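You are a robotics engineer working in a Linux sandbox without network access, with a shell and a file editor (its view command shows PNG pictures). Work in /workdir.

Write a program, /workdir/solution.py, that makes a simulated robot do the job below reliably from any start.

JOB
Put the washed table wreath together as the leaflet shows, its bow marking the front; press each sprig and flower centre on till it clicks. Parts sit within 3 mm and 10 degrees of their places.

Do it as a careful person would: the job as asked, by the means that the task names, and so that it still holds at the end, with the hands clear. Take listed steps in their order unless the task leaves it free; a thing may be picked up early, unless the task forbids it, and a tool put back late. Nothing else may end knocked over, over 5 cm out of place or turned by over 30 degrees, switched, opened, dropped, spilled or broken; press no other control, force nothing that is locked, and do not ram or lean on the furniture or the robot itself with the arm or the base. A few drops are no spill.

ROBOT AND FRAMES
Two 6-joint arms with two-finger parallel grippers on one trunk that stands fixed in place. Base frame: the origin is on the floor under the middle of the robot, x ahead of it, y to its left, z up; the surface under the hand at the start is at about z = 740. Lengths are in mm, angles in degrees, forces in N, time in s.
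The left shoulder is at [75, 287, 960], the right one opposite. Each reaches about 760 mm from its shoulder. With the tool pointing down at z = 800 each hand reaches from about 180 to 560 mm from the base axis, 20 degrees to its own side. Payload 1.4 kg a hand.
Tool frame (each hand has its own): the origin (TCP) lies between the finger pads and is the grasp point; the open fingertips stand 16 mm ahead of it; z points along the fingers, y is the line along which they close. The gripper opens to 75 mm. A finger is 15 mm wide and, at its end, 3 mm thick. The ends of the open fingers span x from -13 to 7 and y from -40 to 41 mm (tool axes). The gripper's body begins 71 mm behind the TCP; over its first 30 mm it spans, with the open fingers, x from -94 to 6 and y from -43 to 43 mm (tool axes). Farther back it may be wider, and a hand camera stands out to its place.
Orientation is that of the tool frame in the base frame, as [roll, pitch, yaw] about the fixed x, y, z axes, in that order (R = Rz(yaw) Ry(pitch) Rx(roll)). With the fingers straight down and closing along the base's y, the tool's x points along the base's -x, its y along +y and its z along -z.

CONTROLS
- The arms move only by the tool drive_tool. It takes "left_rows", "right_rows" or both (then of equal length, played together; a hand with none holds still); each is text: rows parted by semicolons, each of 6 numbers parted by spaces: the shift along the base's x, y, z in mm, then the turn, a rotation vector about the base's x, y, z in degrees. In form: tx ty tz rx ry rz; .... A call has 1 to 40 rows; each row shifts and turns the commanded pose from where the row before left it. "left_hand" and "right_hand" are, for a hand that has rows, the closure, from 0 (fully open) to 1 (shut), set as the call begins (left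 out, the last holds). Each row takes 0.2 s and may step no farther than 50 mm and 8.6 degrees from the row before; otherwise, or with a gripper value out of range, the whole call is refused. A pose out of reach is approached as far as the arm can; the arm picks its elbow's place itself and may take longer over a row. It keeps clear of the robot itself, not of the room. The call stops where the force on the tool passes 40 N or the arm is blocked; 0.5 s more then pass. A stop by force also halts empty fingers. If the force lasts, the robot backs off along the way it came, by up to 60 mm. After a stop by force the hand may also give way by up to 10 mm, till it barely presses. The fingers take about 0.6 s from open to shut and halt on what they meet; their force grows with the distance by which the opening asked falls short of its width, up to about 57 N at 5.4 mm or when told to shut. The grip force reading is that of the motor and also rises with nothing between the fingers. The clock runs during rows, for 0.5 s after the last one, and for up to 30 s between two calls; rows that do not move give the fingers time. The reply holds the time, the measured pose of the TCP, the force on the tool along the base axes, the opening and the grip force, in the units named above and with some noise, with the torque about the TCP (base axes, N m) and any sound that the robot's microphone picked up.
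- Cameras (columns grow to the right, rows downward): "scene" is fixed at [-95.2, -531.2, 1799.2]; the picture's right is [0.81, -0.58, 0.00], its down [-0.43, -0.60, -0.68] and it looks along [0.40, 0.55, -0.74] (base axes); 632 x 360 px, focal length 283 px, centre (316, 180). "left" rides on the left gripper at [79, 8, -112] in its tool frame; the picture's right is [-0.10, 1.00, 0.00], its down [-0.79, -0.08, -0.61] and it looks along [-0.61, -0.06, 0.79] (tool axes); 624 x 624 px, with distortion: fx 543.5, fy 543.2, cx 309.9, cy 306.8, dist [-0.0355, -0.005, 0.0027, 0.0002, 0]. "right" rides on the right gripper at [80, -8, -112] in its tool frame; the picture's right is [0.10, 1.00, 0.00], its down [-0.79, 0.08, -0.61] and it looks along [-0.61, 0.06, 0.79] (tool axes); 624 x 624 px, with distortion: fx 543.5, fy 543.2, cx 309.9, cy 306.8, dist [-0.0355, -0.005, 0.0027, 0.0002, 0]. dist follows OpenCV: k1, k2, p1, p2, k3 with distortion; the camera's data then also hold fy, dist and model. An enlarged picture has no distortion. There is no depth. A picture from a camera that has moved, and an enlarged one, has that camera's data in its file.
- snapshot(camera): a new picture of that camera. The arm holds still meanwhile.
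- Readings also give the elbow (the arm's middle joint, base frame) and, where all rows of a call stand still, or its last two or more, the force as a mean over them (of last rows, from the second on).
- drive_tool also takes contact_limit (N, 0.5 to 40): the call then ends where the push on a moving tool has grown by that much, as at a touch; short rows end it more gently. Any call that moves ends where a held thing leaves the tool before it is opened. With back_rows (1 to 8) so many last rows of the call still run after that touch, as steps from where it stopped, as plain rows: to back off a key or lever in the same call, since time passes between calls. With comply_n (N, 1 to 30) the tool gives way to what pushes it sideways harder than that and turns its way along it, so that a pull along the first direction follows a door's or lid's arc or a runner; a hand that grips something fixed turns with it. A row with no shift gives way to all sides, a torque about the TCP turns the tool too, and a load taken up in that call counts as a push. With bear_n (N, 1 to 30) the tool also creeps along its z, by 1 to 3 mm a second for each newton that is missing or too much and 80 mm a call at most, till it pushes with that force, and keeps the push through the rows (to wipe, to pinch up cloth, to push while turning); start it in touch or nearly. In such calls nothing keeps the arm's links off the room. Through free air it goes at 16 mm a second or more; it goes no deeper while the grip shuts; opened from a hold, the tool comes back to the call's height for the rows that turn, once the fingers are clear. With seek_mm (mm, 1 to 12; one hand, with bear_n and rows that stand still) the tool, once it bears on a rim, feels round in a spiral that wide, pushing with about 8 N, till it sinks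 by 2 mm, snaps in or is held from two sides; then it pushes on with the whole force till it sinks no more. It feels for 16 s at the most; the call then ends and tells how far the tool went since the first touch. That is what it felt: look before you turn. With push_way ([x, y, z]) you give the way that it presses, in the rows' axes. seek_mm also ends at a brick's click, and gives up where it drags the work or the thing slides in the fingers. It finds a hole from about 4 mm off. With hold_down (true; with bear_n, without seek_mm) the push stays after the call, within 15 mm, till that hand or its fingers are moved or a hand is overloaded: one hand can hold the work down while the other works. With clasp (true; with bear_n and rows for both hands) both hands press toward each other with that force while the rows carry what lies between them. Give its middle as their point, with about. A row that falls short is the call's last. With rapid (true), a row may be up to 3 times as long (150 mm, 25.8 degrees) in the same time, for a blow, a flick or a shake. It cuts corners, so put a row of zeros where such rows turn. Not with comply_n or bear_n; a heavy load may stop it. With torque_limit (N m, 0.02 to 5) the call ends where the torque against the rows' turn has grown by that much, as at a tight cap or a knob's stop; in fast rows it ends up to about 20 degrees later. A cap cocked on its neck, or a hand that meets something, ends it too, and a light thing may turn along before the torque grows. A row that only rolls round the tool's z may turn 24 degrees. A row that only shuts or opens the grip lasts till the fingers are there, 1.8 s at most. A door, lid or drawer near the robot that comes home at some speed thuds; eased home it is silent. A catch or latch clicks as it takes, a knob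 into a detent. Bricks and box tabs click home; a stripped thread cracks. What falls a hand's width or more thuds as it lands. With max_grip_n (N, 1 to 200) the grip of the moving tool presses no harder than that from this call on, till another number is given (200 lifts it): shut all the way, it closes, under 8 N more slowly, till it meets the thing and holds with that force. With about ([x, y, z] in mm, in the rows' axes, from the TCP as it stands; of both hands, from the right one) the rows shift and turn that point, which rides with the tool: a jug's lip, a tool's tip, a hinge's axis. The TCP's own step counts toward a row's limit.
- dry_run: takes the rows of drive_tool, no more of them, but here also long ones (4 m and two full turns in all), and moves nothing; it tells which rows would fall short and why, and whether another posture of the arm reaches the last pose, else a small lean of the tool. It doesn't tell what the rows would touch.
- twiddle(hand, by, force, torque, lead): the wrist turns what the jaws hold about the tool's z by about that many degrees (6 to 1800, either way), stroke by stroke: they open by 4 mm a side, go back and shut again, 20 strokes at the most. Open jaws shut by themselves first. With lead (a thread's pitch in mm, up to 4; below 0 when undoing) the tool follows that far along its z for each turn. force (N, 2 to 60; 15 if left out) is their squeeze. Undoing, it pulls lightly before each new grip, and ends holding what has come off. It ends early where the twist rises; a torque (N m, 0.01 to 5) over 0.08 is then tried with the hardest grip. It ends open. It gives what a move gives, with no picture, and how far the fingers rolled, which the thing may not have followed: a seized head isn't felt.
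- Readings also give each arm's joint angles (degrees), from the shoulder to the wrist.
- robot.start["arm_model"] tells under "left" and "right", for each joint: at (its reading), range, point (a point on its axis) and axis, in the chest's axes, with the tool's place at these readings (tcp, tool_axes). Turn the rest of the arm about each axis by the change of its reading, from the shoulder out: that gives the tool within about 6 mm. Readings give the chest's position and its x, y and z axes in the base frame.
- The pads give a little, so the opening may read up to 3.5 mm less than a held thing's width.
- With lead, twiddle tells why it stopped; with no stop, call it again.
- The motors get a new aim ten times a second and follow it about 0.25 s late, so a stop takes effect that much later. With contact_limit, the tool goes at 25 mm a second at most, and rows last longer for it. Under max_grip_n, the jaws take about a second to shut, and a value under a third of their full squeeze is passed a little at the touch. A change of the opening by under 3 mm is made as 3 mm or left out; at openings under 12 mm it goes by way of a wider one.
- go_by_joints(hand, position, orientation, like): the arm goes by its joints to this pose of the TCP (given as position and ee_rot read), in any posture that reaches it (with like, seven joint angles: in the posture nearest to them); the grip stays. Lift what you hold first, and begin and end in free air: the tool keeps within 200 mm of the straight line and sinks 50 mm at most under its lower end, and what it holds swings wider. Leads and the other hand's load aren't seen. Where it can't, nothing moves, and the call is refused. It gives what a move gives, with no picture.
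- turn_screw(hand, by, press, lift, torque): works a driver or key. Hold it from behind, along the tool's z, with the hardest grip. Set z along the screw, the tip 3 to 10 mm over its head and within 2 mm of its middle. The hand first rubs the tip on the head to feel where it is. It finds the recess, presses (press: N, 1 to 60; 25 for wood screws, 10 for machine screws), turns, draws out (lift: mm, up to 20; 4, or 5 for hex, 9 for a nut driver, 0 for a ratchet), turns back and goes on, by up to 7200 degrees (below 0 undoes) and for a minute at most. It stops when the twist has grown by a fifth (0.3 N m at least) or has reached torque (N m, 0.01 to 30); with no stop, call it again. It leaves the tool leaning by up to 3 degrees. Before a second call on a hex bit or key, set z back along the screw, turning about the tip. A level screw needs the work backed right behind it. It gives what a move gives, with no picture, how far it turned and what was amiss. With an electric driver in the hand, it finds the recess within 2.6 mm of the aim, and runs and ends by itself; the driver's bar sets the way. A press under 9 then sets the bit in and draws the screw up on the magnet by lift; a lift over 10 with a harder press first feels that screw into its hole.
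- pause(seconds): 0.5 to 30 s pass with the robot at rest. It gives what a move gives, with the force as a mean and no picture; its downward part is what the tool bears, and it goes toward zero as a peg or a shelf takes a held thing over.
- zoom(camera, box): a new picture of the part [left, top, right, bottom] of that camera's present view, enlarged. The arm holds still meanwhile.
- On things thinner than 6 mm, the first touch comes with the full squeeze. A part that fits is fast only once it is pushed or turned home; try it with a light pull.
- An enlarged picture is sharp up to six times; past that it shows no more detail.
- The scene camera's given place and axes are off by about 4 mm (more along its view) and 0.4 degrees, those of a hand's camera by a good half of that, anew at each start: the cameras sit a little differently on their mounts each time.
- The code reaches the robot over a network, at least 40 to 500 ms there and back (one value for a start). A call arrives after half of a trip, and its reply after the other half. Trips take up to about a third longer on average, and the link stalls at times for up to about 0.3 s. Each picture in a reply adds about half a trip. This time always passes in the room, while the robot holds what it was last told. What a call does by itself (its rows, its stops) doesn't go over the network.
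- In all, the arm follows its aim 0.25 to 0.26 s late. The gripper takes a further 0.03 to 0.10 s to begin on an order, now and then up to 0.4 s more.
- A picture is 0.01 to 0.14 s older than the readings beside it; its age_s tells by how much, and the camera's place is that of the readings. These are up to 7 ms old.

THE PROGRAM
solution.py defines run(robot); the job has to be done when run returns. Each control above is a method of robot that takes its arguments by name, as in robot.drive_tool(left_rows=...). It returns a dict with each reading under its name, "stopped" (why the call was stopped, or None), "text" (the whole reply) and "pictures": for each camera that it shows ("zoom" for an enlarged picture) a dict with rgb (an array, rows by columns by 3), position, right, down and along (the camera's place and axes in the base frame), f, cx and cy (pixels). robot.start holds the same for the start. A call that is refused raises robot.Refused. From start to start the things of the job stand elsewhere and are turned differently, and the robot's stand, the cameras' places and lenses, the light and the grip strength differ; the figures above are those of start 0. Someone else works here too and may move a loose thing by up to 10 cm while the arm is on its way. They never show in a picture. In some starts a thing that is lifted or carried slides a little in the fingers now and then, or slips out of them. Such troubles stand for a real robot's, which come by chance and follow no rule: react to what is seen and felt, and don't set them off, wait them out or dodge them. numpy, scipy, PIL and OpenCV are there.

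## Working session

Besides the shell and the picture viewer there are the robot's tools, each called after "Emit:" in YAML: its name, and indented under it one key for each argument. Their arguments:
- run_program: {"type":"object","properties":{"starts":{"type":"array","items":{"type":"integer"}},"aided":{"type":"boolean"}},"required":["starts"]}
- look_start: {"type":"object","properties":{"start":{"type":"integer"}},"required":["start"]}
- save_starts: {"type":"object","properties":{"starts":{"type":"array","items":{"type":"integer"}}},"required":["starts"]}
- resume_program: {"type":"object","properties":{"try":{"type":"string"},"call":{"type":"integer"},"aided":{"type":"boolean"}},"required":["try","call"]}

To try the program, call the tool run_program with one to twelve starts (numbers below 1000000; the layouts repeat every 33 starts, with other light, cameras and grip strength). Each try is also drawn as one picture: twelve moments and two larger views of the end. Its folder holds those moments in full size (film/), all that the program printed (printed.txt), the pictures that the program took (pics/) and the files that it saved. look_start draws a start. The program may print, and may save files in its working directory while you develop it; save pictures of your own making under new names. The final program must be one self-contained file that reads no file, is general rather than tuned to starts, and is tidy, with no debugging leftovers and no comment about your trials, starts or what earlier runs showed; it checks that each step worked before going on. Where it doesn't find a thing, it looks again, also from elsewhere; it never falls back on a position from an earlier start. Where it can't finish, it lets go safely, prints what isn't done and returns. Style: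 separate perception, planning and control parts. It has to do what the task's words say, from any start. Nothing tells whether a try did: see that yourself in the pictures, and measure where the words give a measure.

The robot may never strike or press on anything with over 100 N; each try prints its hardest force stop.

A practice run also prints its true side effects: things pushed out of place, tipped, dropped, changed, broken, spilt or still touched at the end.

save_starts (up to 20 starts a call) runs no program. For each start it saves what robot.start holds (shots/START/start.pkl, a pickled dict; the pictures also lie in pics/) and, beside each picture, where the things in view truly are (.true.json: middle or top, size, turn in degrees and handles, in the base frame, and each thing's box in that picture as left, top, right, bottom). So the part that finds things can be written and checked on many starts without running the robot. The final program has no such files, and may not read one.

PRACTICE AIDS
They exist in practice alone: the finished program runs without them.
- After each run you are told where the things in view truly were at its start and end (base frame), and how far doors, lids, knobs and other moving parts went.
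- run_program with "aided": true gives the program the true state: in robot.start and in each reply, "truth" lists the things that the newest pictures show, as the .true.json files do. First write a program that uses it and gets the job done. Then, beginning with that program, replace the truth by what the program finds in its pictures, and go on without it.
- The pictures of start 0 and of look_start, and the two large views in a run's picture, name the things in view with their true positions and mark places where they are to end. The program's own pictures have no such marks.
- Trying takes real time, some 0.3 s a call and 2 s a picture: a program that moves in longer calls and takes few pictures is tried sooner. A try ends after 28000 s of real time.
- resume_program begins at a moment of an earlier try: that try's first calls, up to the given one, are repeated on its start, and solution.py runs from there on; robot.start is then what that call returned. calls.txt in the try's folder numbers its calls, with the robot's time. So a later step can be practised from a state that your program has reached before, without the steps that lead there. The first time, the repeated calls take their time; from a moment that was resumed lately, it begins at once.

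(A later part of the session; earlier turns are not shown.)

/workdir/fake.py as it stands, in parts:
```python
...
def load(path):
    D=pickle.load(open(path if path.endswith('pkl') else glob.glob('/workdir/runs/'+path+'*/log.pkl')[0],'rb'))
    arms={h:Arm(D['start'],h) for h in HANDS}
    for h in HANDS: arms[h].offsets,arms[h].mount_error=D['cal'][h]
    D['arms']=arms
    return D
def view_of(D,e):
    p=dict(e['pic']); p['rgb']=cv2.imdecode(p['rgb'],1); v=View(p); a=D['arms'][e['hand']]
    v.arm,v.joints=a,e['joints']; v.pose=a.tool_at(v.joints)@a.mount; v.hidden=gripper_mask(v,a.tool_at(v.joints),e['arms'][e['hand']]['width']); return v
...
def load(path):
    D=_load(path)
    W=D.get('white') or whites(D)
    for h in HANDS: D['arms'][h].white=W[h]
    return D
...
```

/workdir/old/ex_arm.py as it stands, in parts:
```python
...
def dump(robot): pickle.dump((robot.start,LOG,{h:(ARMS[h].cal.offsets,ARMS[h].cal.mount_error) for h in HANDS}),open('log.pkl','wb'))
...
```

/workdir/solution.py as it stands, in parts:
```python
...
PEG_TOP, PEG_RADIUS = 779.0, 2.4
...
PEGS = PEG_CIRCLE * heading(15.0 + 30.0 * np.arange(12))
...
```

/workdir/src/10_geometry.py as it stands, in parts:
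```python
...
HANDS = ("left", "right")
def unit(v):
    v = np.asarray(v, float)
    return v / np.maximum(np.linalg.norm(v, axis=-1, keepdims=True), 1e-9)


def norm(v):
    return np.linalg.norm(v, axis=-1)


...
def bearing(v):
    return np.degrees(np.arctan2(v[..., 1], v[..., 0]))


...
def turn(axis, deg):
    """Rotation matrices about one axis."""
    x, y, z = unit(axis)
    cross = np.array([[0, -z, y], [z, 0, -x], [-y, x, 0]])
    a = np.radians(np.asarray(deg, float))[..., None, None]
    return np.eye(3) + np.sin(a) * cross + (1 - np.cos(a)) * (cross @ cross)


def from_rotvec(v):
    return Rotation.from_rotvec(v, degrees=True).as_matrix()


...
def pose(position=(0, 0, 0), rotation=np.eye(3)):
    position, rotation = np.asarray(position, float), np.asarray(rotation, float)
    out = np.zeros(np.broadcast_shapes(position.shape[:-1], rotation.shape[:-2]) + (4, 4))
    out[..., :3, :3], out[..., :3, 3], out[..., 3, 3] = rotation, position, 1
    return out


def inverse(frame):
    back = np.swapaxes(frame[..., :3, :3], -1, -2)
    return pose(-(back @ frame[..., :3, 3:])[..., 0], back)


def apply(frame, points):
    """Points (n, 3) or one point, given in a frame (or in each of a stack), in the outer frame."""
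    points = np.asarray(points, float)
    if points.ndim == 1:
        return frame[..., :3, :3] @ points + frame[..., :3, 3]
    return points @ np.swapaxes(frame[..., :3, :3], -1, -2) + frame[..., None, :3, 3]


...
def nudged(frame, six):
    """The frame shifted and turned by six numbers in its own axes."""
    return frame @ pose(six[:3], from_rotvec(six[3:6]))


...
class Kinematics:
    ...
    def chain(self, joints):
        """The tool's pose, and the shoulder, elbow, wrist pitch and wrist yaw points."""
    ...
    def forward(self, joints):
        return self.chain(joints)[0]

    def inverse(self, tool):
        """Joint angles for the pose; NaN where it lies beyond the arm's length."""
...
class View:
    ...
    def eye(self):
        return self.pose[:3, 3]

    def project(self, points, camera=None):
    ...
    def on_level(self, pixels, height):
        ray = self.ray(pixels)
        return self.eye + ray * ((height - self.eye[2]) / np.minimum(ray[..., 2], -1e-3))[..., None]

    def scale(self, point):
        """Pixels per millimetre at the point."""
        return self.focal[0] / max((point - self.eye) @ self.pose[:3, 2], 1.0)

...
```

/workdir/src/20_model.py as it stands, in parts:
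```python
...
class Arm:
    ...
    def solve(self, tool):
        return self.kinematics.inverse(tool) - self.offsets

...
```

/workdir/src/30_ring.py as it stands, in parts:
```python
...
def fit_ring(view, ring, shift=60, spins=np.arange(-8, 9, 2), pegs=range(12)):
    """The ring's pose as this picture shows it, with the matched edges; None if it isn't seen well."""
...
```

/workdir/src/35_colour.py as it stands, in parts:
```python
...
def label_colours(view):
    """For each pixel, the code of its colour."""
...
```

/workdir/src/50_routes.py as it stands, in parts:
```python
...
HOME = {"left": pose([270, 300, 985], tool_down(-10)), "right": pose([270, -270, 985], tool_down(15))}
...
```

View /tmp/m1.png

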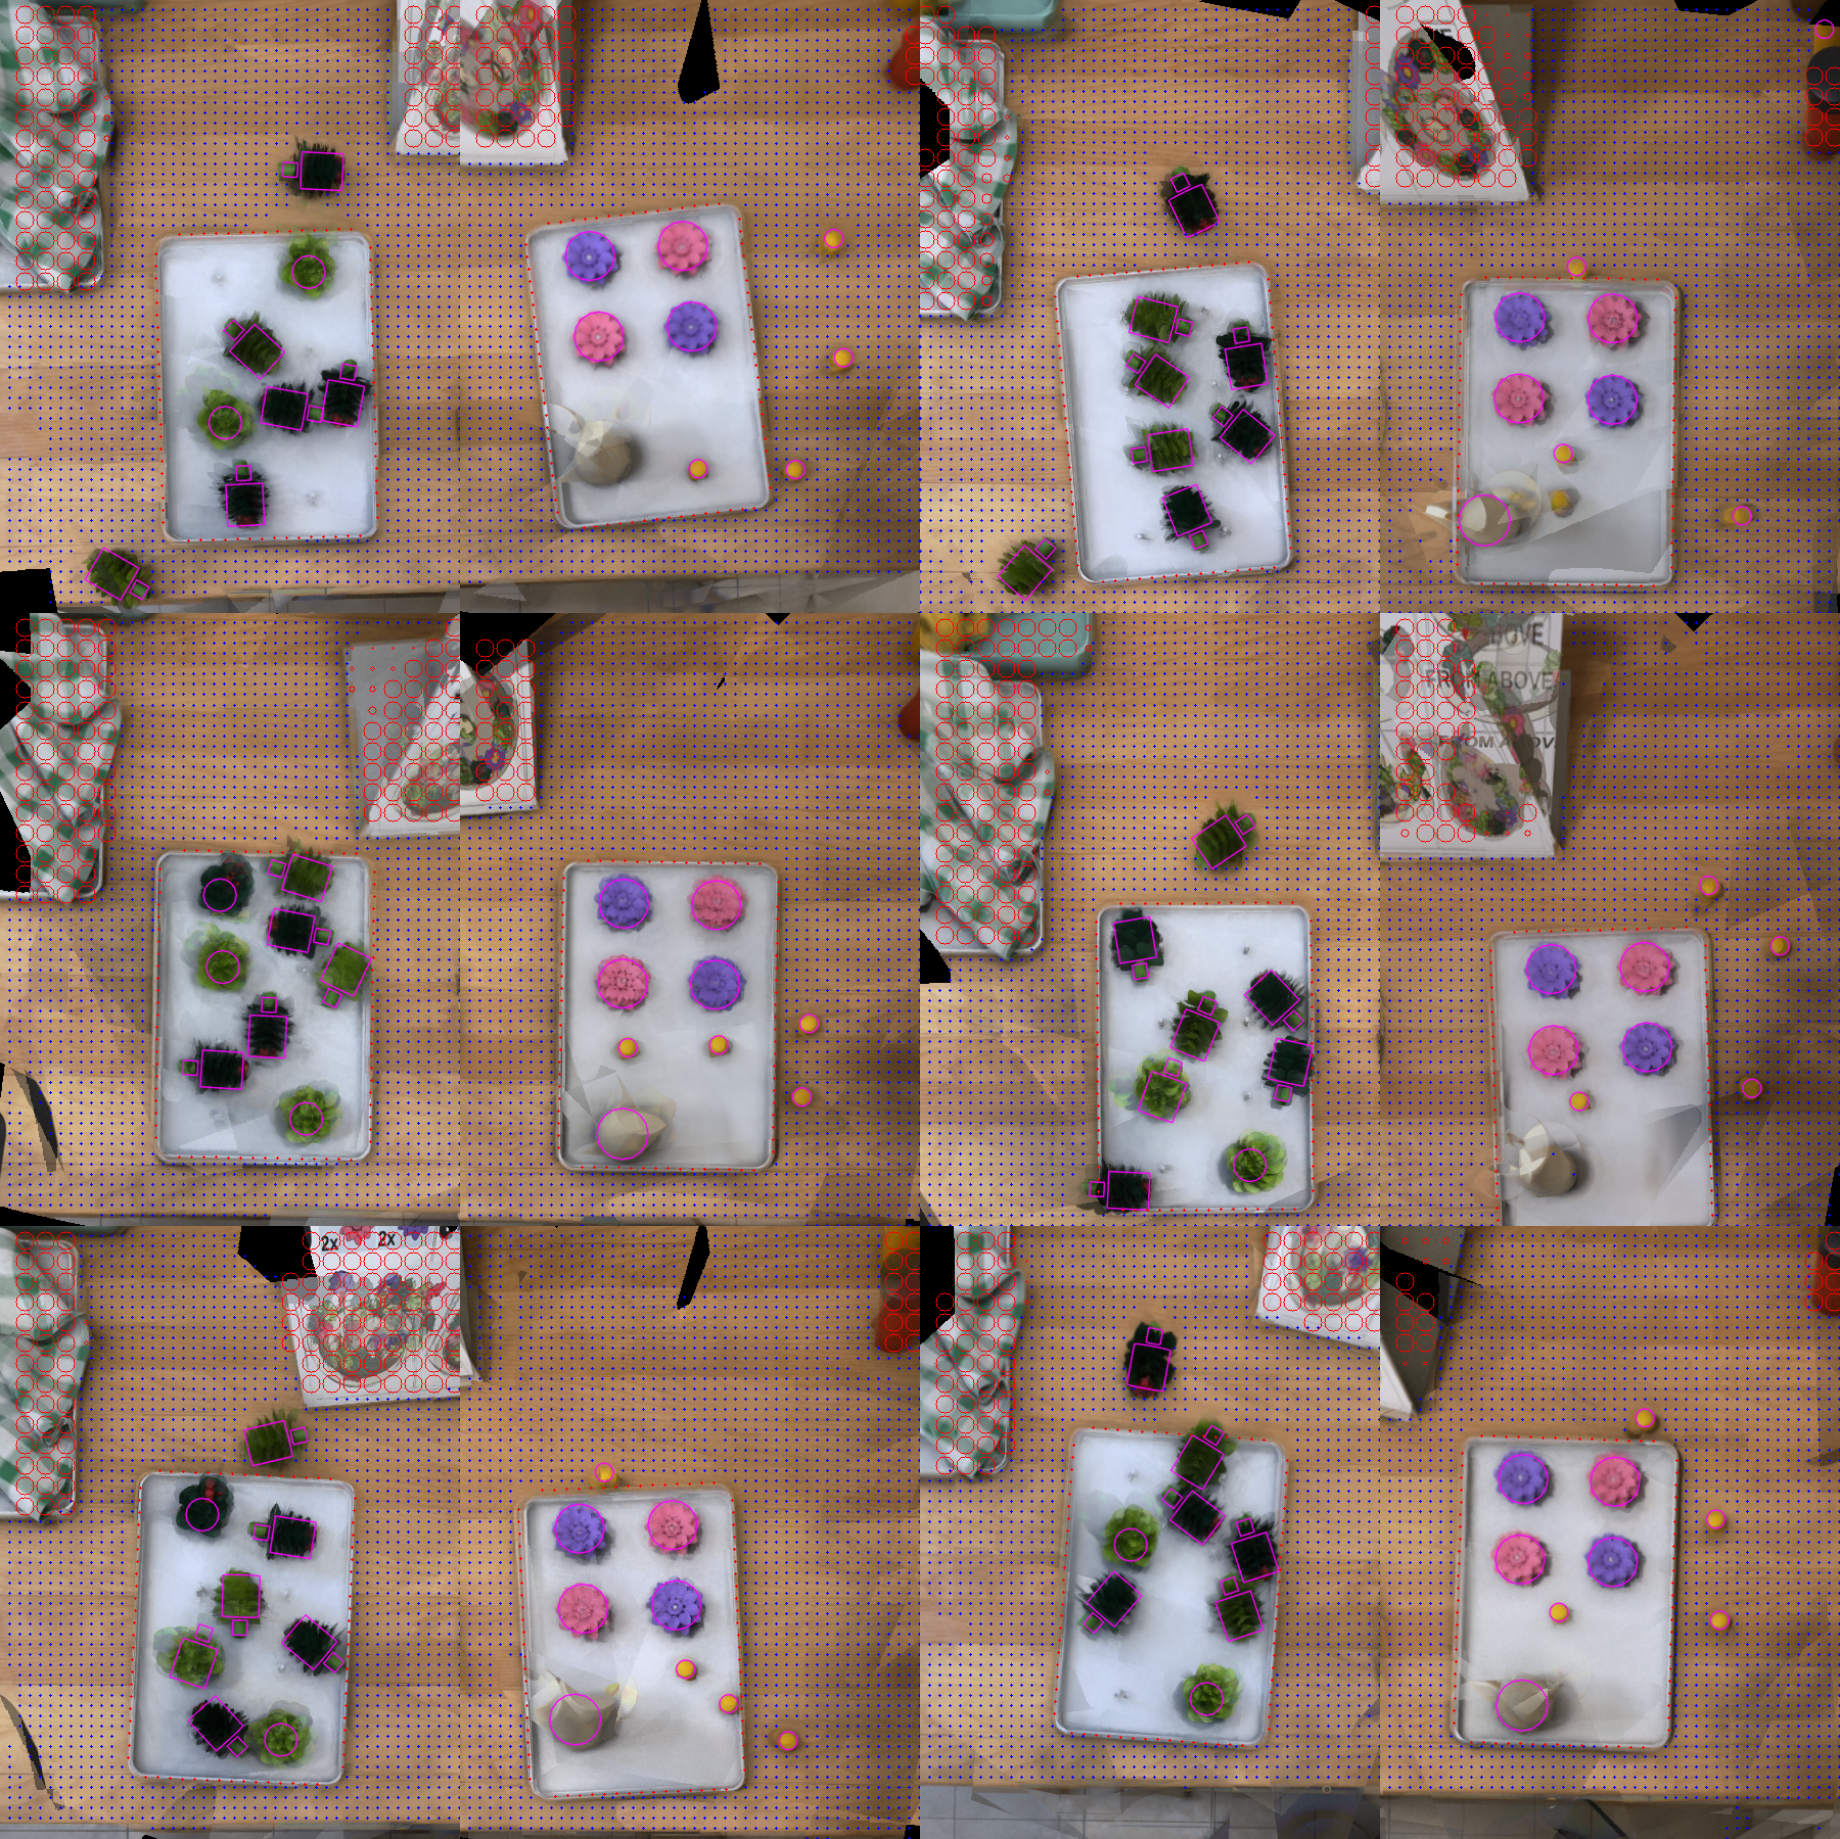

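```bash
cd /workdir && cat > /tmp/cal1.py <<'E'
exec(open('/workdir/fake.py').read())
out=[]
for s in range(33,44):
    D=load(f'013_start{s}'); ring=D['ring']
    T={}
    for e in D['views']:
        for t in e['truth']:
            if e['who']=='survey' and e['hand']=='right' and t['name'] in('plastic flower','flower centre'): T[(t['name'],tuple(t['centre']))]=t
            if t['name']=='wreath ring': R=t
    rt=pose(np.r_[R['centre'][:2],0],turn(Z,R['yaw']-90))
    rec=dict(s=s,rt=rt,ring=ring,sight={h:[] for h in HANDS},pts=[],arms=D['arms'])
    for e in D['views']:
        v=view_of(D,e)
        if e['who']=='measure_ring':
            f=fit_ring(v,ring)
            if f: rec['sight'][e['hand']].append((v.joints,inverse(v.pose)@f[0]))
        if e['who']=='survey' and e['hand']=='right':
            L=label_colours(v); P=[];Q=[]
            corr=ring@inverse(rt)
            for names,nm in ((('pink','purple'),'plastic flower'),(('yellow',),'flower centre')):
                m=np.isin(L,[CODE[n] for n in names]).astype(np.uint8); m=cv2.morphologyEx(m,cv2.MORPH_CLOSE,np.ones((7,7)))
                n,lab,st,cen=cv2.connectedComponentsWithStats(m)
                near=cv2.dilate(v.hidden.astype(np.uint8),np.ones((5,5)))>0; near[:2]=near[-2:]=True; near[:,:2]=near[:,-2:]=True
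                for k in range(1,n):
                    if st[k,4]<60 or near[lab==k].any(): continue
                    c=[np.array(t['centre'],float) for t in T.values() if t['name']==nm]
                    w=v.on_level(cen[k],755.); d=[norm((apply(corr,x)-w)[:2]) for x in c]; x=c[int(np.argmin(d))]
                    r=np.sqrt(st[k,4]/np.pi)/v.scale(w)
                    if min(d)<28 and (19<r<26 if nm=='plastic flower' else 8<r<12): P.append(x); Q.append(cen[k])
            if P:
                v.rgb=None; v.hidden=None; v.arm=None; rec['pts'].append((v,np.array(P),np.array(Q)))
    print(s,[len(x) for x in rec['sight'].values()],[len(p[1]) for p in rec['pts']], bearing(ring[:3,0])-bearing(rt[:3,0]))
    out.append(rec)
pickle.dump(out,open('/tmp/cal.pkl','wb'))
E
python3 /tmp/cal1.py
cat > /tmp/cal2.py <<'E'
exec(open('/workdir/fake.py').read())
recs=pickle.load(open('/tmp/cal.pkl','rb'))
probes=np.vstack([PEGS[::3]+PEG_TOP*Z,[[0,0,900.]]])
def torques(k,j):
    tool,p=k.chain(j); J=k.jacobian
    def coms(j):
        tool,p=k.chain(j)
        return np.stack([(p[...,0,2]+p[...,1,2])/2,(p[...,1,2]+p[...,2,2])/2,(p[...,2,2]+p[...,3,2])/2,apply(tool,[-35,0,-110.])[...,2],apply(tool,[85,0,-122.])[...,2]],-1)@np.array([1.2,1.0,0.4,0.8,0.08])
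    return -(coms(j+0.01*np.eye(6))-coms(j))/np.radians(0.01)*9.81e-3
for rec in recs:
    a=rec['arms']['right']; k=a.kinematics
    rec['ts']=[torques(k,j) for j,_ in rec['sight']['right']]; rec['tp']=[torques(k,v.joints) for v,_,_ in rec['pts']]
print(np.array(recs[0]['ts']+recs[0]['tp']))
def res(rec,v,mode):
    a=rec['arms']['right']; k=a.kinematics; mount=nudged(a.stated_mount,v[6:12]); rt=rec['rt']@pose([0,0,0],turn(Z,v[12]))
    def cam(j,t): return k.forward(j+v[:6]+(v[13:19]*t if mode&1 else 0)+(v[19:25]*np.tanh(t/0.05) if mode&2 else 0))@mount
    r1=np.array([apply(cam(j,t)@seen,probes)-apply(rt,probes) for (j,seen),t in zip(rec['sight']['right'],rec['ts'])])
    r2=np.vstack([(vw.project(P,cam(vw.joints,t))-Q)*0.6 for (vw,P,Q),t in zip(rec['pts'],rec['tp'])])
    return r1,r2
for mode in (0,1,2,3):
    print('mode',mode)
    for rec in recs:
        f=lambda v:np.r_[np.concatenate([x.ravel() for x in res(rec,v,mode)]),v/np.r_[[3]*6,2,2,2,.3,.3,.3,.5,[1]*12]]
        v=least_squares(f,np.zeros(25),loss='soft_l1',f_scale=2).x; r1,r2=res(rec,v,mode)
        np.set_printoptions(precision=2)
        print(rec['s'],'rms %.2f %.2f'%(np.sqrt((r1**2).sum(-1).mean()),np.sqrt((r2**2).sum(-1).mean())),v[:6],v[14:19] if mode&1 else '',v[20:25] if mode&2 else '')
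E
python3 /tmp/cal2.py
```

```text
33 [7, 6] [2, 5, 2, 3, 7, 2, 7, 7] 1.5750556616970925
34 [7, 7] [7, 6, 7, 4, 5, 6] -1.1156090378203913
35 [7, 7] [5, 7, 6, 2, 3, 3, 1, 7] -0.7310484691879537
36 [7, 7] [6, 3, 3, 6, 6, 8] -2.383003015207038
37 [7, 7] [1, 4, 5, 2, 5, 8, 2, 6] -1.0516449927097256
38 [7, 7] [2, 5, 3, 3, 3, 6, 2] 1.265182406116483
39 [7, 5] [5, 3, 5, 2, 8, 7] 0.8192967723914819
40 [7, 7] [4, 7, 6, 4, 8, 4, 4, 1] -0.7712808396455983
41 [7, 7] [6, 5, 2, 6, 5, 4, 5] 0.051989303340874926
42 [7, 7] [1, 5, 4, 1, 6, 6, 5, 6] -1.4191294126463276
43 [7, 7] [7, 5, 5, 1, 2, 6, 3] -0.6679058601878012
[[-0.   5.   4.7  0.6  0.1  0.1]
 [-0.   4.1  4.7  0.5 -0.3  0.1]
 [-0.   7.7  4.4  0.  -0.1  0. ]
 [-0.   8.4  4.5  0.1  0.4 -0. ]
 [ 0.   6.5  4.7  0.3 -0.  -0. ]
 [-0.   3.   4.9  0.7  0.3 -0.1]
 [-0.   4.8  4.1 -0.3  0.1  0. ]
 [-0.   2.   4.4  0.2  0.2 -0. ]
 [ 0.   3.1  4.1 -0.3  0.1  0. ]
 [-0.   5.6  4.1 -0.3  0.1  0. ]
 [ 0.   6.3  4.3  0.1  0.2 -0. ]
 [-0.   9.5  4.3  0.   0.2 -0. ]
 [-0.   6.   4.5  0.2 -0.2  0. ]
 [-0.   3.7  4.5  0.2 -0.2  0. ]]
mode 0
33 rms 2.32 1.77 [ 0.82  0.81 -0.61 -1.03  0.89 -1.67]  
34 rms 2.80 2.57 [-0.43 -1.05  0.94  0.13  0.57  1.5 ]  
35 rms 2.77 2.74 [-0.78  0.19 -0.01  0.74 -1.   -2.72]  
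36 rms 3.94 3.56 [-0.51  1.05  0.29  1.02  1.2   0.92]  
37 rms 3.70 5.28 [-0.66  0.01 -0.51  2.09  0.12 -3.41]  
38 rms 2.60 2.50 [ 1.31  0.39 -0.62 -1.17  1.93  0.66]  
39 rms 3.51 2.77 [-1.31 -0.13  1.04 -0.22 -0.81  5.81]  
40 rms 2.90 1.64 [-0.41  0.11  0.61 -1.41 -1.67 -1.9 ]  
41 rms 3.27 3.20 [-0.59  0.15 -0.48  1.9   0.33 -0.28]  
42 rms 1.94 1.04 [ 0.32  0.23  0.13 -0.7   1.12  2.12]  
43 rms 3.62 3.73 [-1.48  0.66  0.47  0.49 -2.02  5.47]  
mode 1
33 rms 1.82 1.66 [ 0.82 -1.37  0.61 -1.22  0.85 -1.62] [ 0.11 -0.1   0.95  2.23  0.12] 
34 rms 2.65 2.52 [-0.42 -0.08 -1.28  0.45  0.6   1.46] [-0.05  0.37 -0.48 -0.62  2.16] 
35 rms 2.32 2.66 [-0.74 -1.08  0.24  0.82 -0.91 -2.72] [ 0.05 -0.05  1.51  2.15  2.49] 
36 rms 3.02 3.67 [-0.61 -0.59 -3.6   1.74  1.08  0.9 ] [0.08 0.75 1.15 2.34 1.82] 
37 rms 2.72 4.87 [-0.58  1.1  -5.74  2.9   0.24 -3.31] [-0.05  0.85  0.25 -0.23 -1.2 ] 
38 rms 1.92 2.40 [ 1.28 -1.81  3.12 -1.86  1.86  0.72] [ 0.13 -0.58  1.07  0.99 -0.39] 
39 rms 2.48 2.70 [-1.4  -1.06  3.93 -0.22 -0.89  5.69] [ 0.09 -0.69  1.84  0.34  0.89] 
40 rms 1.80 0.96 [-0.32 -1.33 -0.25 -1.66 -1.59 -1.64] [ 0.15  0.33  0.03 -0.59 -0.34] 
41 rms 3.15 3.20 [-0.59  0.09  0.64  2.1   0.33 -0.26] [ 0.   -0.33  0.95  0.63  2.07] 
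42 rms 1.18 0.78 [ 0.26 -1.22  0.91 -1.06  1.06  2.17] [ 0.1  -0.    0.33  0.32 -0.4 ] 
43 rms 2.64 3.61 [-1.75 -2.07 -6.58  1.36 -2.36  5.26] [ 0.16  1.57 -0.16  2.58  0.94] 
mode 2
33 rms 2.11 1.67 [ 0.84  0.12 -0.09 -1.3   0.88 -1.7 ]  [ 0.01 -0.01  0.13  0.26  0.12]
34 rms 2.81 2.23 [-0.36 -1.08  0.75  0.32  0.69  1.42]  [-0.12  0.08  0.16  0.19  0.84]
35 rms 2.55 2.44 [-0.78 -0.33  0.38  0.37 -0.96 -2.89]  [-0.04  0.04  0.38  0.18  0.65]
36 rms 3.35 3.74 [-0.5   1.31 -0.09  0.91  1.28  1.05]  [ 0.14 -0.01  0.35 -0.22  0.4 ]
37 rms 3.35 4.44 [-0.55 -0.48 -0.17  1.54  0.25 -3.4 ]  [-0.05 -0.02  0.51  0.3  -0.58]
38 rms 2.69 2.14 [ 1.28  0.57 -0.72 -1.18  1.91  0.69]  [ 0.06 -0.08 -0.   -0.19 -0.15]
39 rms 2.73 2.56 [-1.37  0.39  0.62 -0.29 -0.95  5.6 ]  [ 0.04  0.07  0.2  -0.4   0.41]
40 rms 2.76 1.64 [-0.4   0.36  0.36 -1.29 -1.67 -1.91]  [ 0.04  0.04 -0.02 -0.23  0.36]
41 rms 3.19 2.87 [-0.55 -0.25 -0.3   1.89  0.4  -0.31]  [-0.03 -0.03  0.25  0.42  0.54]
42 rms 1.73 1.09 [ 0.3   0.39  0.1  -0.74  1.1   2.09]  [ 0.04  0.01 -0.12 -0.15 -0.02]
43 rms 3.31 3.69 [-1.5   0.63  0.33  0.39 -2.    5.43]  [ 0.07  0.04  0.32 -0.02  0.63]
mode 3
33 rms 1.73 1.61 [ 0.81 -1.17  1.37 -1.49  0.84 -1.69] [ 0.1  -0.25  0.72  0.88  0.1 ] [-0.13  0.15  0.09  0.27  0.01]
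34 rms 2.61 2.12 [-0.37 -0.11  1.    0.23  0.69  1.37] [-0.06 -0.11 -0.23 -2.73 -0.54] [-0.01  0.11  0.06  0.58  0.86]
35 rms 2.33 2.46 [-0.77 -0.84  0.77  0.61 -0.93 -2.85] [ 0.03 -0.14  1.19  0.86 -0.3 ] [-0.09  0.08  0.15  0.19  0.67]
36 rms 2.94 3.29 [-0.54 -0.32 -4.33  1.87  1.17  1.19] [0.07 0.94 1.09 5.11 0.53] [-0.04 -0.4   0.03 -0.58  0.23]
37 rms 2.53 4.56 [-0.6   1.25 -4.18  2.36  0.22 -3.5 ] [-0.09  0.71 -0.61 -3.41 -0.07] [ 0.14 -0.39  0.2   0.8  -0.44]
38 rms 2.02 2.05 [ 1.26 -1.63  2.92 -1.97  1.91  0.66] [ 0.13 -0.59  1.01  2.38  0.23] [-0.18  0.29  0.09 -0.37 -0.2 ]
39 rms 2.21 2.55 [-1.35 -0.94  1.79  0.04 -0.95  5.48] [ 0.1  -0.31  1.76  3.62  0.08] [-0.1   0.19 -0.04 -0.79  0.46]
40 rms 1.78 0.95 [-0.33 -1.28  0.03 -1.77 -1.6  -1.65] [ 0.15  0.3  -0.01 -0.83 -0.13] [-0.14  0.    0.04  0.1  -0.09]
41 rms 2.40 2.70 [-0.53 -0.14  0.69  1.98  0.39 -0.34] [ 0.03 -0.32  1.06 -4.66 -0.3 ] [-0.02  0.08 -0.06  1.58  0.56]
42 rms 1.16 0.77 [ 0.26 -1.1   1.06 -1.1   1.05  2.18] [ 0.1  -0.06  0.44 -0.08 -0.13] [-0.12  0.12 -0.02  0.12 -0.09]
43 rms 2.72 3.33 [-1.73 -1.83 -5.85  0.98 -2.31  5.26] [ 0.14  1.6  -0.64  2.54 -0.2 ] [-0.2  -0.48  0.19 -0.05  0.37]
```

```bash
cd /workdir && cat > /tmp/cal3.py <<'E'
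src=open('/tmp/cal2.py').read(); exec(src[:src.index('print(np.array')])
import copy as cp
for rec in recs:
    js=np.array([j for j,_ in rec['sight']['right']]+[v.joints for v,_,_ in rec['pts']]); rec['js']=js; rec['t']=np.array(rec['ts']+rec['tp'])
    rec['dir']=np.tanh(np.diff(np.vstack([rec['arms']['right'].solve(HOME['right']),js]),axis=0))
def res(rec,v,mode):
    a=rec['arms']['right']; k=cp.copy(a.kinematics); mount=nudged(a.stated_mount,v[6:12]); rt=rec['rt']@pose([0,0,0],turn(Z,v[12])); x=v[13:]
    js=rec['js']; j=js+v[:6]+np.array([0,.1,0,0,0,0])*rec['t']; pre=pose()
    if mode=='scale': j=j+x[:6]*(js-js.mean(0))/40
    if mode=='sin': j=j+x[:6]*np.sin(np.radians(js))+x[6:12]*np.cos(np.radians(js))
    if mode=='sin2': j=j+x[:6]*np.sin(np.radians(2*js))+x[6:12]*np.cos(np.radians(2*js))
    if mode=='dir': j=j+x[:6]*rec['dir']
    if mode=='links': k.upper=k.upper+[0,0,3*x[0]]; k.fore=k.fore+[3*x[1],0,0]; k.wrist=k.wrist+[3*x[2],0,0]; k.shoulder=k.shoulder+[3*x[3],0,0]
    if mode=='base': pre=nudged(pose(k.base),x[:6]*[4,4,4,1,1,1])@pose(-k.base)
    if mode=='mount': mount=nudged(mount,x[:6]*[4,4,4,2,2,2])
    if mode=='twist':
        tool,p=k.chain(j); ax=unit(p[:,1]-p[:,0]); R=from_rotvec(ax*x[0]); cams=pose(p[:,0]-(R@p[:,0,:,None])[...,0],R)@tool@mount
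    else: cams=pre@k.forward(j)@mount
    n=len(rec['ts'])
    r1=np.array([apply(c@seen,probes)-apply(rt,probes) for (_,seen),c in zip(rec['sight']['right'],cams)])
    r2=np.vstack([(vw.project(P,c)-Q)*0.6 for (vw,P,Q),c in zip(rec['pts'],cams[n:])])
    return r1,r2
np.set_printoptions(precision=2)
for mode in sys.argv[1:]:
    o=[];V=[]
    for rec in recs:
        f=lambda v:np.r_[np.concatenate([x.ravel() for x in res(rec,v,mode)]),v/np.r_[[3]*6,2,2,2,.3,.3,.3,.5,[1]*12]]
        v=least_squares(f,np.zeros(25),loss='soft_l1',f_scale=2).x; r1,r2=res(rec,v,mode); V.append(v)
        o.append((np.sqrt((r1**2).sum(-1).mean()),np.sqrt((r2**2).sum(-1).mean())))
    print(mode,np.array(o).T.round(1).tolist()); print('    mean',np.mean(V,0)[13:],'\n    sd  ',np.std(V,0)[13:])
    if len(sys.argv)==2: print(np.array(V)[:,:19])
E
python3 /tmp/cal3.py none scale sin sin2 dir links base mount twist
```

```text
none [[2.1, 3.7, 3.2, 3.6, 5.0, 2.0, 3.1, 2.0, 3.7, 1.3, 3.2], [1.9, 2.7, 2.9, 3.7, 5.4, 2.4, 2.7, 1.5, 3.3, 0.9, 4.0]]
    mean [0. 0. 0. 0. 0. 0. 0. 0. 0. 0. 0. 0.] 
    sd   [0. 0. 0. 0. 0. 0. 0. 0. 0. 0. 0. 0.]
scale [[1.7, 1.6, 1.2, 1.8, 1.5, 1.4, 1.6, 1.8, 1.5, 1.2, 2.1], [1.1, 0.8, 1.4, 1.9, 1.9, 0.9, 1.9, 1.0, 1.3, 0.8, 3.4]]
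    mean [-0.39 -0.53 -0.21 -0.53 -0.29 -0.    0.    0.    0.    0.    0.    0.  ] 
    sd   [0.51 0.54 0.36 0.36 0.24 0.07 0.   0.   0.   0.   0.   0.  ]
sin [[1.3, 1.5, 1.3, 1.8, 1.4, 1.4, 1.5, 1.7, 1.5, 1.2, 1.9], [1.1, 0.7, 1.3, 1.6, 1.4, 0.9, 1.5, 0.8, 1.3, 0.6, 3.1]]
    mean [-0.64 -0.63  0.12 -0.43  0.32  0.   -0.    0.26  0.32  0.68  0.4   0.1 ] 
    sd   [0.81 0.62 0.47 1.18 1.   0.15 0.66 0.91 0.37 0.82 0.38 0.14]
sin2 [[1.1, 1.5, 1.3, 1.8, 1.5, 1.4, 1.6, 1.7, 1.5, 1.2, 1.9], [1.1, 0.7, 1.3, 1.6, 1.3, 0.9, 1.5, 0.9, 1.3, 0.6, 3.0]]
    mean [-0.26 -0.25  0.19  0.17  0.22  0.12  0.17  0.26  0.03  0.43 -0.07  0.01] 
    sd   [0.38 0.37 0.2  0.54 0.24 0.19 0.34 0.44 0.16 0.4  0.38 0.08]
dir [[1.8, 3.2, 2.2, 2.7, 3.6, 2.0, 2.3, 1.8, 2.7, 1.0, 2.4], [1.6, 2.4, 1.7, 1.7, 4.4, 2.2, 1.8, 1.3, 2.6, 0.6, 2.2]]
    mean [-0.2  -0.14 -0.   -0.06 -0.08 -0.1   0.    0.    0.    0.    0.    0.  ] 
    sd   [0.11 0.11 0.1  0.08 0.12 0.19 0.   0.   0.   0.   0.   0.  ]
links [[2.0, 2.2, 2.1, 2.6, 2.6, 1.8, 2.0, 1.9, 2.9, 1.2, 2.6], [1.8, 2.4, 2.6, 4.2, 4.9, 2.5, 2.9, 1.2, 3.2, 0.8, 4.2]]
    mean [ 0.    1.22 -1.1  -0.08  0.    0.    0.    0.    0.    0.    0.    0.  ] 
    sd   [0.87 1.1  1.4  1.26 0.   0.   0.   0.   0.   0.   0.   0.  ]
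base [[1.3, 1.3, 0.9, 1.5, 1.1, 1.2, 1.1, 1.1, 1.2, 1.1, 1.3], [1.0, 0.7, 1.2, 0.8, 1.7, 0.8, 1.0, 0.8, 0.9, 0.8, 1.1]]
    mean [ 1.35  0.3  -1.02 -0.46 -0.37  0.01  0.    0.    0.    0.    0.    0.  ] 
    sd   [1.8  0.61 0.6  0.16 0.44 0.03 0.   0.   0.   0.   0.   0.  ]
mount [[2.1, 3.7, 3.2, 3.6, 5.0, 2.0, 3.1, 2.0, 3.7, 1.3, 3.2], [1.9, 2.7, 2.8, 3.7, 5.4, 2.4, 2.7, 1.5, 3.3, 0.9, 4.0]]
    mean [ 0.02 -0.44 -0.35 -0.24 -0.09  0.02  0.    0.    0.    0.    0.    0.  ] 
    sd   [0.38 0.83 0.91 0.13 0.21 0.16 0.   0.   0.   0.   0.   0.  ]
twist [[2.1, 3.7, 3.2, 3.6, 5.1, 2.0, 3.1, 2.0, 3.6, 1.3, 3.2], [1.8, 2.6, 2.8, 3.6, 5.5, 2.4, 2.7, 1.5, 3.4, 0.9, 4.0]]
    mean [-0.15  0.    0.    0.    0.    0.    0.    0.    0.    0.    0.    0.  ] 
    sd   [0.65 0.   0.   0.   0.   0.   0.   0.   0.   0.   0.   0.  ]
```

```bash
cd /workdir && cat > /tmp/cal4.py <<'E'
src=open('/tmp/cal3.py').read(); exec(src[:src.index('def res(rec,v,mode):\n    a=rec')].replace("src=open","src0=open").replace("exec(src[:src.index","exec(src0[:src0.index"))
def res(rec,v,mode):
    a=rec['arms']['right']; k=a.kinematics; mount=nudged(a.stated_mount,v[6:12]); rt=rec['rt']; x=v[18:]
    js=rec['js']; j=js+v[:6]+np.array([0,.1,0,0,0,0])*rec['t']*('fix' in mode)
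    pre=nudged(pose(k.base),v[12:18])@pose(-k.base)
    if 'grav' in mode: j=j+x[:6]*(rec['t']-[0,5,4.5,0,0,0])*[0,.2,.2,1,1,1]
    if 'dir' in mode: j=j+x[6:12]*rec['dir']*.3
    if 'play' in mode: j=j+x[12:18]*np.tanh(rec['t']/0.05)*[0,0,0,.3,.3,.3]
    cams=pre@k.forward(j)@mount
    n=len(rec['ts'])
    r1=np.array([apply(c@seen,probes)-apply(rt,probes) for (_,seen),c in zip(rec['sight']['right'],cams)])
    r2=np.vstack([(vw.project(P,c)-Q)*0.6 for (vw,P,Q),c in zip(rec['pts'],cams[n:])])
    return r1,r2
np.set_printoptions(precision=2)
for mode in sys.argv[1:]:
    o=[];V=[]
    for rec in recs:
        f=lambda v:np.r_[np.concatenate([x.ravel() for x in res(rec,v,mode)]),0.6*v/np.r_[[3]*6,2,2,2,.3,.3,.3,20,20,20,2,2,.3,[1]*18]]
        v=least_squares(f,np.zeros(36),loss='soft_l1',f_scale=2).x; r1,r2=res(rec,v,mode); V.append(v)
        o.append((np.sqrt((r1**2).sum(-1).mean()),np.sqrt((r2**2).sum(-1).mean())))
    print(mode,np.array(o).T.round(1).tolist(),np.mean(o,0)); print('    mean',np.mean(V,0)[18:],'\n    sd  ',np.std(V,0)[18:])
    if mode in('none','grav'): print(np.array(V)[:,:18])
print([rec['arms']['right'].kinematics.base for rec in recs])
E
python3 /tmp/cal4.py none fix grav gravdir gravplay
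```

```text
none [[1.3, 1.3, 1.0, 1.7, 1.0, 1.3, 1.3, 1.0, 1.5, 1.0, 1.5], [1.0, 0.6, 1.3, 0.9, 1.6, 1.0, 1.0, 0.8, 0.9, 0.8, 1.1]] [1.28 0.99]
    mean [0. 0. 0. 0. 0. 0. 0. 0. 0. 0. 0. 0. 0. 0. 0. 0. 0. 0.] 
    sd   [0. 0. 0. 0. 0. 0. 0. 0. 0. 0. 0. 0. 0. 0. 0. 0. 0. 0.]
[[  0.26   0.83  -1.08  -0.88   0.53  -1.77   0.05   1.77  -2.71  -0.19   0.02  -0.01  -6.92   1.27  -3.31  -0.36  -0.75   0.  ]
 [  0.17   0.51   0.6    0.52   0.88   2.1   -2.14  -2.21  -0.51   0.04   0.02   0.18   4.72   0.16   0.05  -0.09  -0.88   0.  ]
 [ -0.26   1.35   0.01   1.31  -0.75  -2.41  -2.15  -2.55  -3.75  -0.14   0.14   0.22   4.83   1.7    1.41  -0.28  -1.34  -0.  ]
 [  0.7    2.25   0.19   2.6    1.55   1.93   0.78  -0.37  -8.07  -0.3   -0.09  -0.08  12.69   0.25  -0.79   0.19  -1.85   0.01]
 [  0.09   0.58  -0.46   2.86   0.56  -2.89  -0.92   2.27  -0.97  -0.37  -0.     0.01   9.44   1.32  -4.81   0.06  -0.66   0.  ]
 [  0.6    0.95  -0.52  -2.25   1.56   0.18  -0.58   3.2   -6.03  -0.27  -0.22  -0.13 -10.2   -0.03   2.29   0.    -0.51   0.01]
 [ -0.32   1.7   -0.06   1.04  -0.65   6.31  -1.73   0.65  -3.92   0.04  -0.4   -0.11   5.    -3.61  -2.33   0.12  -1.72  -0.  ]
 [ -0.16   1.25  -0.4   -0.93  -1.83  -1.76   0.05   0.63  -1.33  -0.18  -0.07  -0.08  -4.76  -2.77  -1.61  -0.28  -1.38  -0.  ]
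 [  0.24   1.38  -0.52   2.38   0.77   0.17   0.58  -2.46  -0.62  -0.43   0.17   0.1    7.41   0.13  -0.    -0.01  -0.98   0.  ]
 [  0.31   1.22  -0.42  -0.56   1.     2.03   0.58  -1.16  -6.1   -0.36  -0.02  -0.01  -3.67  -1.19  -1.4   -0.02  -1.03   0.  ]
 [ -0.32   1.56  -0.69   2.29  -2.16   6.07   1.23   1.89  -4.    -0.08   0.14   0.1    8.    -7.29  -5.7   -0.13  -1.65  -0.  ]]
fix [[1.2, 1.3, 0.8, 1.6, 1.2, 1.2, 1.1, 1.1, 1.2, 1.2, 1.3], [1.0, 0.8, 1.2, 0.8, 1.6, 0.8, 0.9, 0.8, 0.9, 0.8, 1.1]] [1.2  0.98]
    mean [0. 0. 0. 0. 0. 0. 0. 0. 0. 0. 0. 0. 0. 0. 0. 0. 0. 0.] 
    sd   [0. 0. 0. 0. 0. 0. 0. 0. 0. 0. 0. 0. 0. 0. 0. 0. 0. 0.]
grav [[1.0, 1.2, 0.7, 1.5, 1.1, 1.1, 0.9, 0.9, 1.2, 0.9, 1.1], [0.9, 0.6, 1.0, 0.7, 1.2, 0.6, 0.8, 0.5, 0.9, 0.7, 1.0]] [1.06 0.81]
    mean [-0.    0.35  0.16  0.63  1.11 -0.08  0.    0.    0.    0.    0.    0.    0.    0.    0.    0.    0.    0.  ] 
    sd   [0.   0.09 0.72 0.3  0.54 0.52 0.   0.   0.   0.   0.   0.   0.   0.   0.   0.   0.   0.  ]
[[ 0.24  0.27 -0.64 -1.14  0.53 -1.75  0.52  0.12  0.79  0.29 -0.01 -0.06 -7.18  0.83 -0.57 -0.11 -0.83  0.  ]
 [ 0.18 -0.13  0.96  0.45  0.9   2.15 -1.91 -1.87 -0.5   0.14 -0.02  0.13  5.87  0.64 -0.08 -0.14 -0.65  0.  ]
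 [-0.2   0.15  0.15  1.47 -0.66 -2.35 -1.89 -3.86 -2.19  0.06  0.09  0.17  6.07  1.87 -1.26 -0.2  -1.18 -0.  ]
 [ 0.69  0.52  0.35  3.04  1.49  1.89  0.8  -1.   -5.47  0.12 -0.11 -0.1  14.13  0.38 -4.47  0.14 -1.48  0.01]
 [ 0.15  0.17 -0.5   2.87  0.58 -2.88 -0.81  1.11  1.4  -0.09  0.01  0.02  9.51  0.69 -3.64  0.14 -0.61  0.  ]
 [ 0.59 -0.68 -0.16 -2.13  1.55  0.12 -0.21  2.33 -3.25  0.18 -0.26 -0.18 -8.96  0.3   0.04 -0.01 -0.17  0.01]
 [-0.28  0.42  0.39  0.95 -0.54  6.28 -2.33 -0.69 -1.1   0.45 -0.34 -0.05  6.13 -3.29 -2.25  0.2  -1.42 -0.  ]
 [-0.2   0.44  0.08 -1.06 -1.79 -1.74  0.16  0.81 -1.05 -0.1  -0.1  -0.11 -3.76 -1.73 -1.53 -0.36 -1.09 -0.  ]
 [ 0.33 -1.06  0.08  2.82  0.86  0.19  0.68 -1.58  0.48  0.03  0.15  0.07 10.45  1.62 -4.7  -0.35 -0.32  0.  ]
 [ 0.34  0.89 -0.22 -0.66  0.99  2.05  0.78 -1.8  -4.27 -0.06 -0.05 -0.05 -3.31 -1.65  0.83  0.08 -0.94  0.  ]
 [-0.4  -0.36  0.26  2.11 -2.26  5.94  1.24  0.66 -0.61  0.33  0.1   0.07  9.56 -6.66 -4.75 -0.37 -1.22 -0.  ]]
gravdir [[0.7, 0.5, 0.3, 0.4, 0.5, 0.4, 0.3, 0.5, 0.5, 0.4, 0.4], [0.4, 0.3, 0.5, 0.4, 0.6, 0.5, 0.4, 0.6, 0.5, 0.6, 0.5]] [0.45 0.48]
    mean [ 0.    0.28 -0.05  0.58  1.07 -0.01 -0.49 -0.11 -0.05 -0.08 -0.03 -0.08  0.    0.    0.    0.    0.    0.  ] 
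    sd   [0.   0.06 0.47 0.09 0.4  0.31 0.1  0.07 0.05 0.05 0.12 0.15 0.   0.   0.   0.   0.   0.  ]
gravplay [[0.9, 1.1, 0.6, 1.4, 1.0, 0.8, 0.9, 0.9, 1.1, 0.9, 1.1], [0.9, 0.6, 0.9, 0.7, 0.7, 0.8, 0.8, 0.5, 0.8, 0.7, 1.0]] [0.98 0.76]
    mean [ 0.    0.29  0.08  0.45  0.44 -0.11  0.   -0.   -0.   -0.   -0.    0.    0.    0.   -0.    0.28  0.6   0.02] 
    sd   [0.   0.14 0.76 0.32 0.81 0.32 0.   0.   0.   0.   0.   0.   0.   0.   0.   0.3  0.55 0.29]
[array([  60. , -300.2,  960. ]), array([  60.1, -299.8,  960. ]), array([  60.22, -300.08,  960.  ]), array([  60. , -300.2,  960. ]), array([  60.1, -299.8,  960.1]), array([  59.9, -299.9,  959.9]), array([  60.12, -299.88,  959.9 ]), array([  60.02, -299.88,  960.  ]), array([  60. , -299.9,  960.1]), array([  59.9, -300. ,  960.1]), array([  59.9, -300. ,  959.9])]
```

```bash
cd /workdir && cat > /tmp/cal5.py <<'E'
src=open('/tmp/cal3.py').read(); exec(src[:src.index('def res(rec,v,mode):\n    a=rec')].replace("src=open","src0=open").replace("exec(src[:src.index","exec(src0[:src0.index"))
def res(rec,v,c):
    a=rec['arms']['right']; k=a.kinematics; mount=nudged(a.stated_mount,v[6:12]); rt=rec['rt']
    t=rec['t']; d=rec['dir']
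    j=rec['js']+v[:6]+c[:6]*t+c[6:12]*d+c[12:18]*np.tanh((t-c[18]*d)/0.08)
    pre=nudged(pose(k.base),np.r_[v[12:17],0])@pose(-k.base)
    cams=pre@k.forward(j)@mount
    n=len(rec['ts'])
    r1=np.array([apply(c@seen,probes)-apply(rt,probes) for (_,seen),c in zip(rec['sight']['right'],cams)])
    r2=np.vstack([(vw.project(P,c)-Q)*0.6 for (vw,P,Q),c in zip(rec['pts'],cams[n:])])
    return r1,r2
np.set_printoptions(precision=3)
PR=np.r_[[3]*6,2,2,2,.3,.3,.3,20,20,20,2,2]
def flat(rec,v,c): return np.r_[np.concatenate([x.ravel() for x in res(rec,v,c)]),0.4*v/PR]
for name,free in (('yaw',[6]),('yaw+sh',[6,1]),('lin',[6,1,2,3,4,5]),('dirs',[1,2,3,4,5,6,7,8,9,10,11]),('play',[1,2,3,4,6,15,16,17]),('all',[1,2,3,4,5,6,7,8,9,10,11,15,16,17,18])):
    c=np.zeros(19); V=np.zeros((len(recs),17))
    for it in range(5):
        H=np.eye(len(free))*0.1; g=0.1*c[free]; keep=[]
        for rec,v in zip(recs,V):
            r=flat(rec,v,c); Jv=np.array([(flat(rec,v+1e-3*e,c)-r)/1e-3 for e in np.eye(17)]).T; Jc=np.array([(flat(rec,v,c+1e-3*np.eye(19)[i])-r)/1e-3 for i in free]).T
            P=np.linalg.pinv(Jv); Jr=Jc-Jv@(P@Jc); H+=Jr.T@Jr; g=g+Jr.T@r; keep.append((P@r,P@Jc))
        dc=-np.linalg.solve(H,g); c[free]+=dc
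        V=np.array([v-a-b@dc for v,(a,b) in zip(V,keep)])
    o=[[np.sqrt((x**2).sum(-1).mean()) for x in res(rec,v,c)] for rec,v in zip(recs,V)]
    print(name,np.mean(o,0),np.max(o,0),dict(zip(free,c[free].round(3).tolist())))
    if name in('lin','all'): print(V.mean(0),'\n',V.std(0))
np.set_printoptions(precision=1); print(V)
E
python3 /tmp/cal5.py
```

```text
yaw [0.753 0.704] [1.115 1.059] {6: -0.154}
yaw+sh [0.647 0.659] [1.    1.041] {6: -0.148, 1: 0.051}
lin [0.549 0.58 ] [0.859 0.793] {6: -0.145, 1: 0.05, 2: 0.042, 3: 0.656, 4: 1.264, 5: 0.167}
[ 0.124  0.227 -0.444  0.772  0.129  0.891 -0.227 -0.113 -2.087  0.159 -0.05  -0.01   2.503 -1.144 -2.036 -0.051 -0.921] 
 [0.386 0.274 0.405 1.654 1.24  2.975 1.365 1.831 2.021 0.127 0.124 0.084 7.166 2.27  1.467 0.145 0.303]
dirs [0.529 0.57 ] [0.878 0.765] {1: 0.053, 2: -0.006, 3: 0.676, 4: 1.256, 5: 0.024, 6: -0.148, 7: -0.03, 8: -0.009, 9: -0.013, 10: -0.011, 11: -0.025}
play [0.536 0.531] [0.901 0.68 ] {1: 0.044, 2: 0.087, 3: 0.362, 4: 0.883, 6: -0.144, 15: 0.099, 16: 0.085, 17: 0.032}
all [0.505 0.517] [0.939 0.662] {1: 0.048, 2: 0.031, 3: 0.384, 4: 0.761, 5: -1.806, 6: -0.146, 7: -0.024, 8: -0.001, 9: -0.013, 10: -0.01, 11: -0.003, 15: 0.098, 16: 0.114, 17: 0.204, 18: 0.016}
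[ 0.11   0.311 -0.188  0.542  0.137  0.888 -0.184 -0.021 -2.049  0.144 -0.058 -0.019  2.338 -1.088 -0.987 -0.022 -0.928] 
 [0.392 0.315 0.376 1.646 1.227 2.98  1.398 1.804 2.001 0.126 0.117 0.082 7.113 2.275 1.263 0.124 0.34 ]
[[  0.2   0.3  -0.6  -1.5   0.6  -1.8  -0.2   1.4  -1.    0.1   0.    0.   -7.3   1.4  -1.2  -0.1  -0.8]
 [  0.3  -0.1   0.7   0.3   0.9   2.2  -1.6  -2.4   0.4   0.4  -0.    0.1   5.2  -0.1   1.4   0.   -0.9]
 [ -0.3   0.6  -0.2   1.2  -0.7  -2.5  -1.6  -3.1  -3.8  -0.    0.1   0.1   4.4   1.5  -0.7  -0.   -1.1]
 [  0.6   0.8   0.1   2.5   1.4   1.8   1.1  -0.2  -4.9   0.2  -0.1  -0.1  11.2  -0.6  -1.6  -0.1  -1.4]
 [  0.1  -0.1  -0.2   2.5   0.6  -2.9  -0.3   1.8   0.3  -0.   -0.   -0.    9.9   1.6  -2.5   0.   -0.5]
 [  0.5  -0.2  -0.4  -2.4   1.5  -0.1  -1.6   3.5  -4.6   0.1  -0.2  -0.  -10.5  -0.2   1.    0.1  -0.2]
 [ -0.4   0.4   0.1   0.8  -0.7   6.2  -2.5  -0.1  -1.5   0.3  -0.3  -0.    4.5  -3.4  -1.5  -0.   -1.3]
 [ -0.2   0.6  -0.4  -1.1  -1.8  -1.7   0.4   0.2  -0.2   0.1  -0.1  -0.1  -5.2  -2.4  -0.5  -0.2  -1.3]
 [  0.4   0.3  -0.6   2.5   0.9   0.3   1.3  -0.8  -0.    0.2   0.1   0.    8.9  -1.   -2.8   0.1  -0.7]
 [  0.6   0.6  -0.5  -0.4   1.1   2.3   1.1  -1.2  -4.5   0.   -0.1  -0.1  -2.6  -2.5  -0.4   0.1  -0.9]
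 [ -0.5   0.2  -0.1   1.5  -2.2   5.8   1.9   0.6  -2.7   0.2  -0.   -0.    7.2  -6.1  -2.1  -0.3  -1. ]]
```

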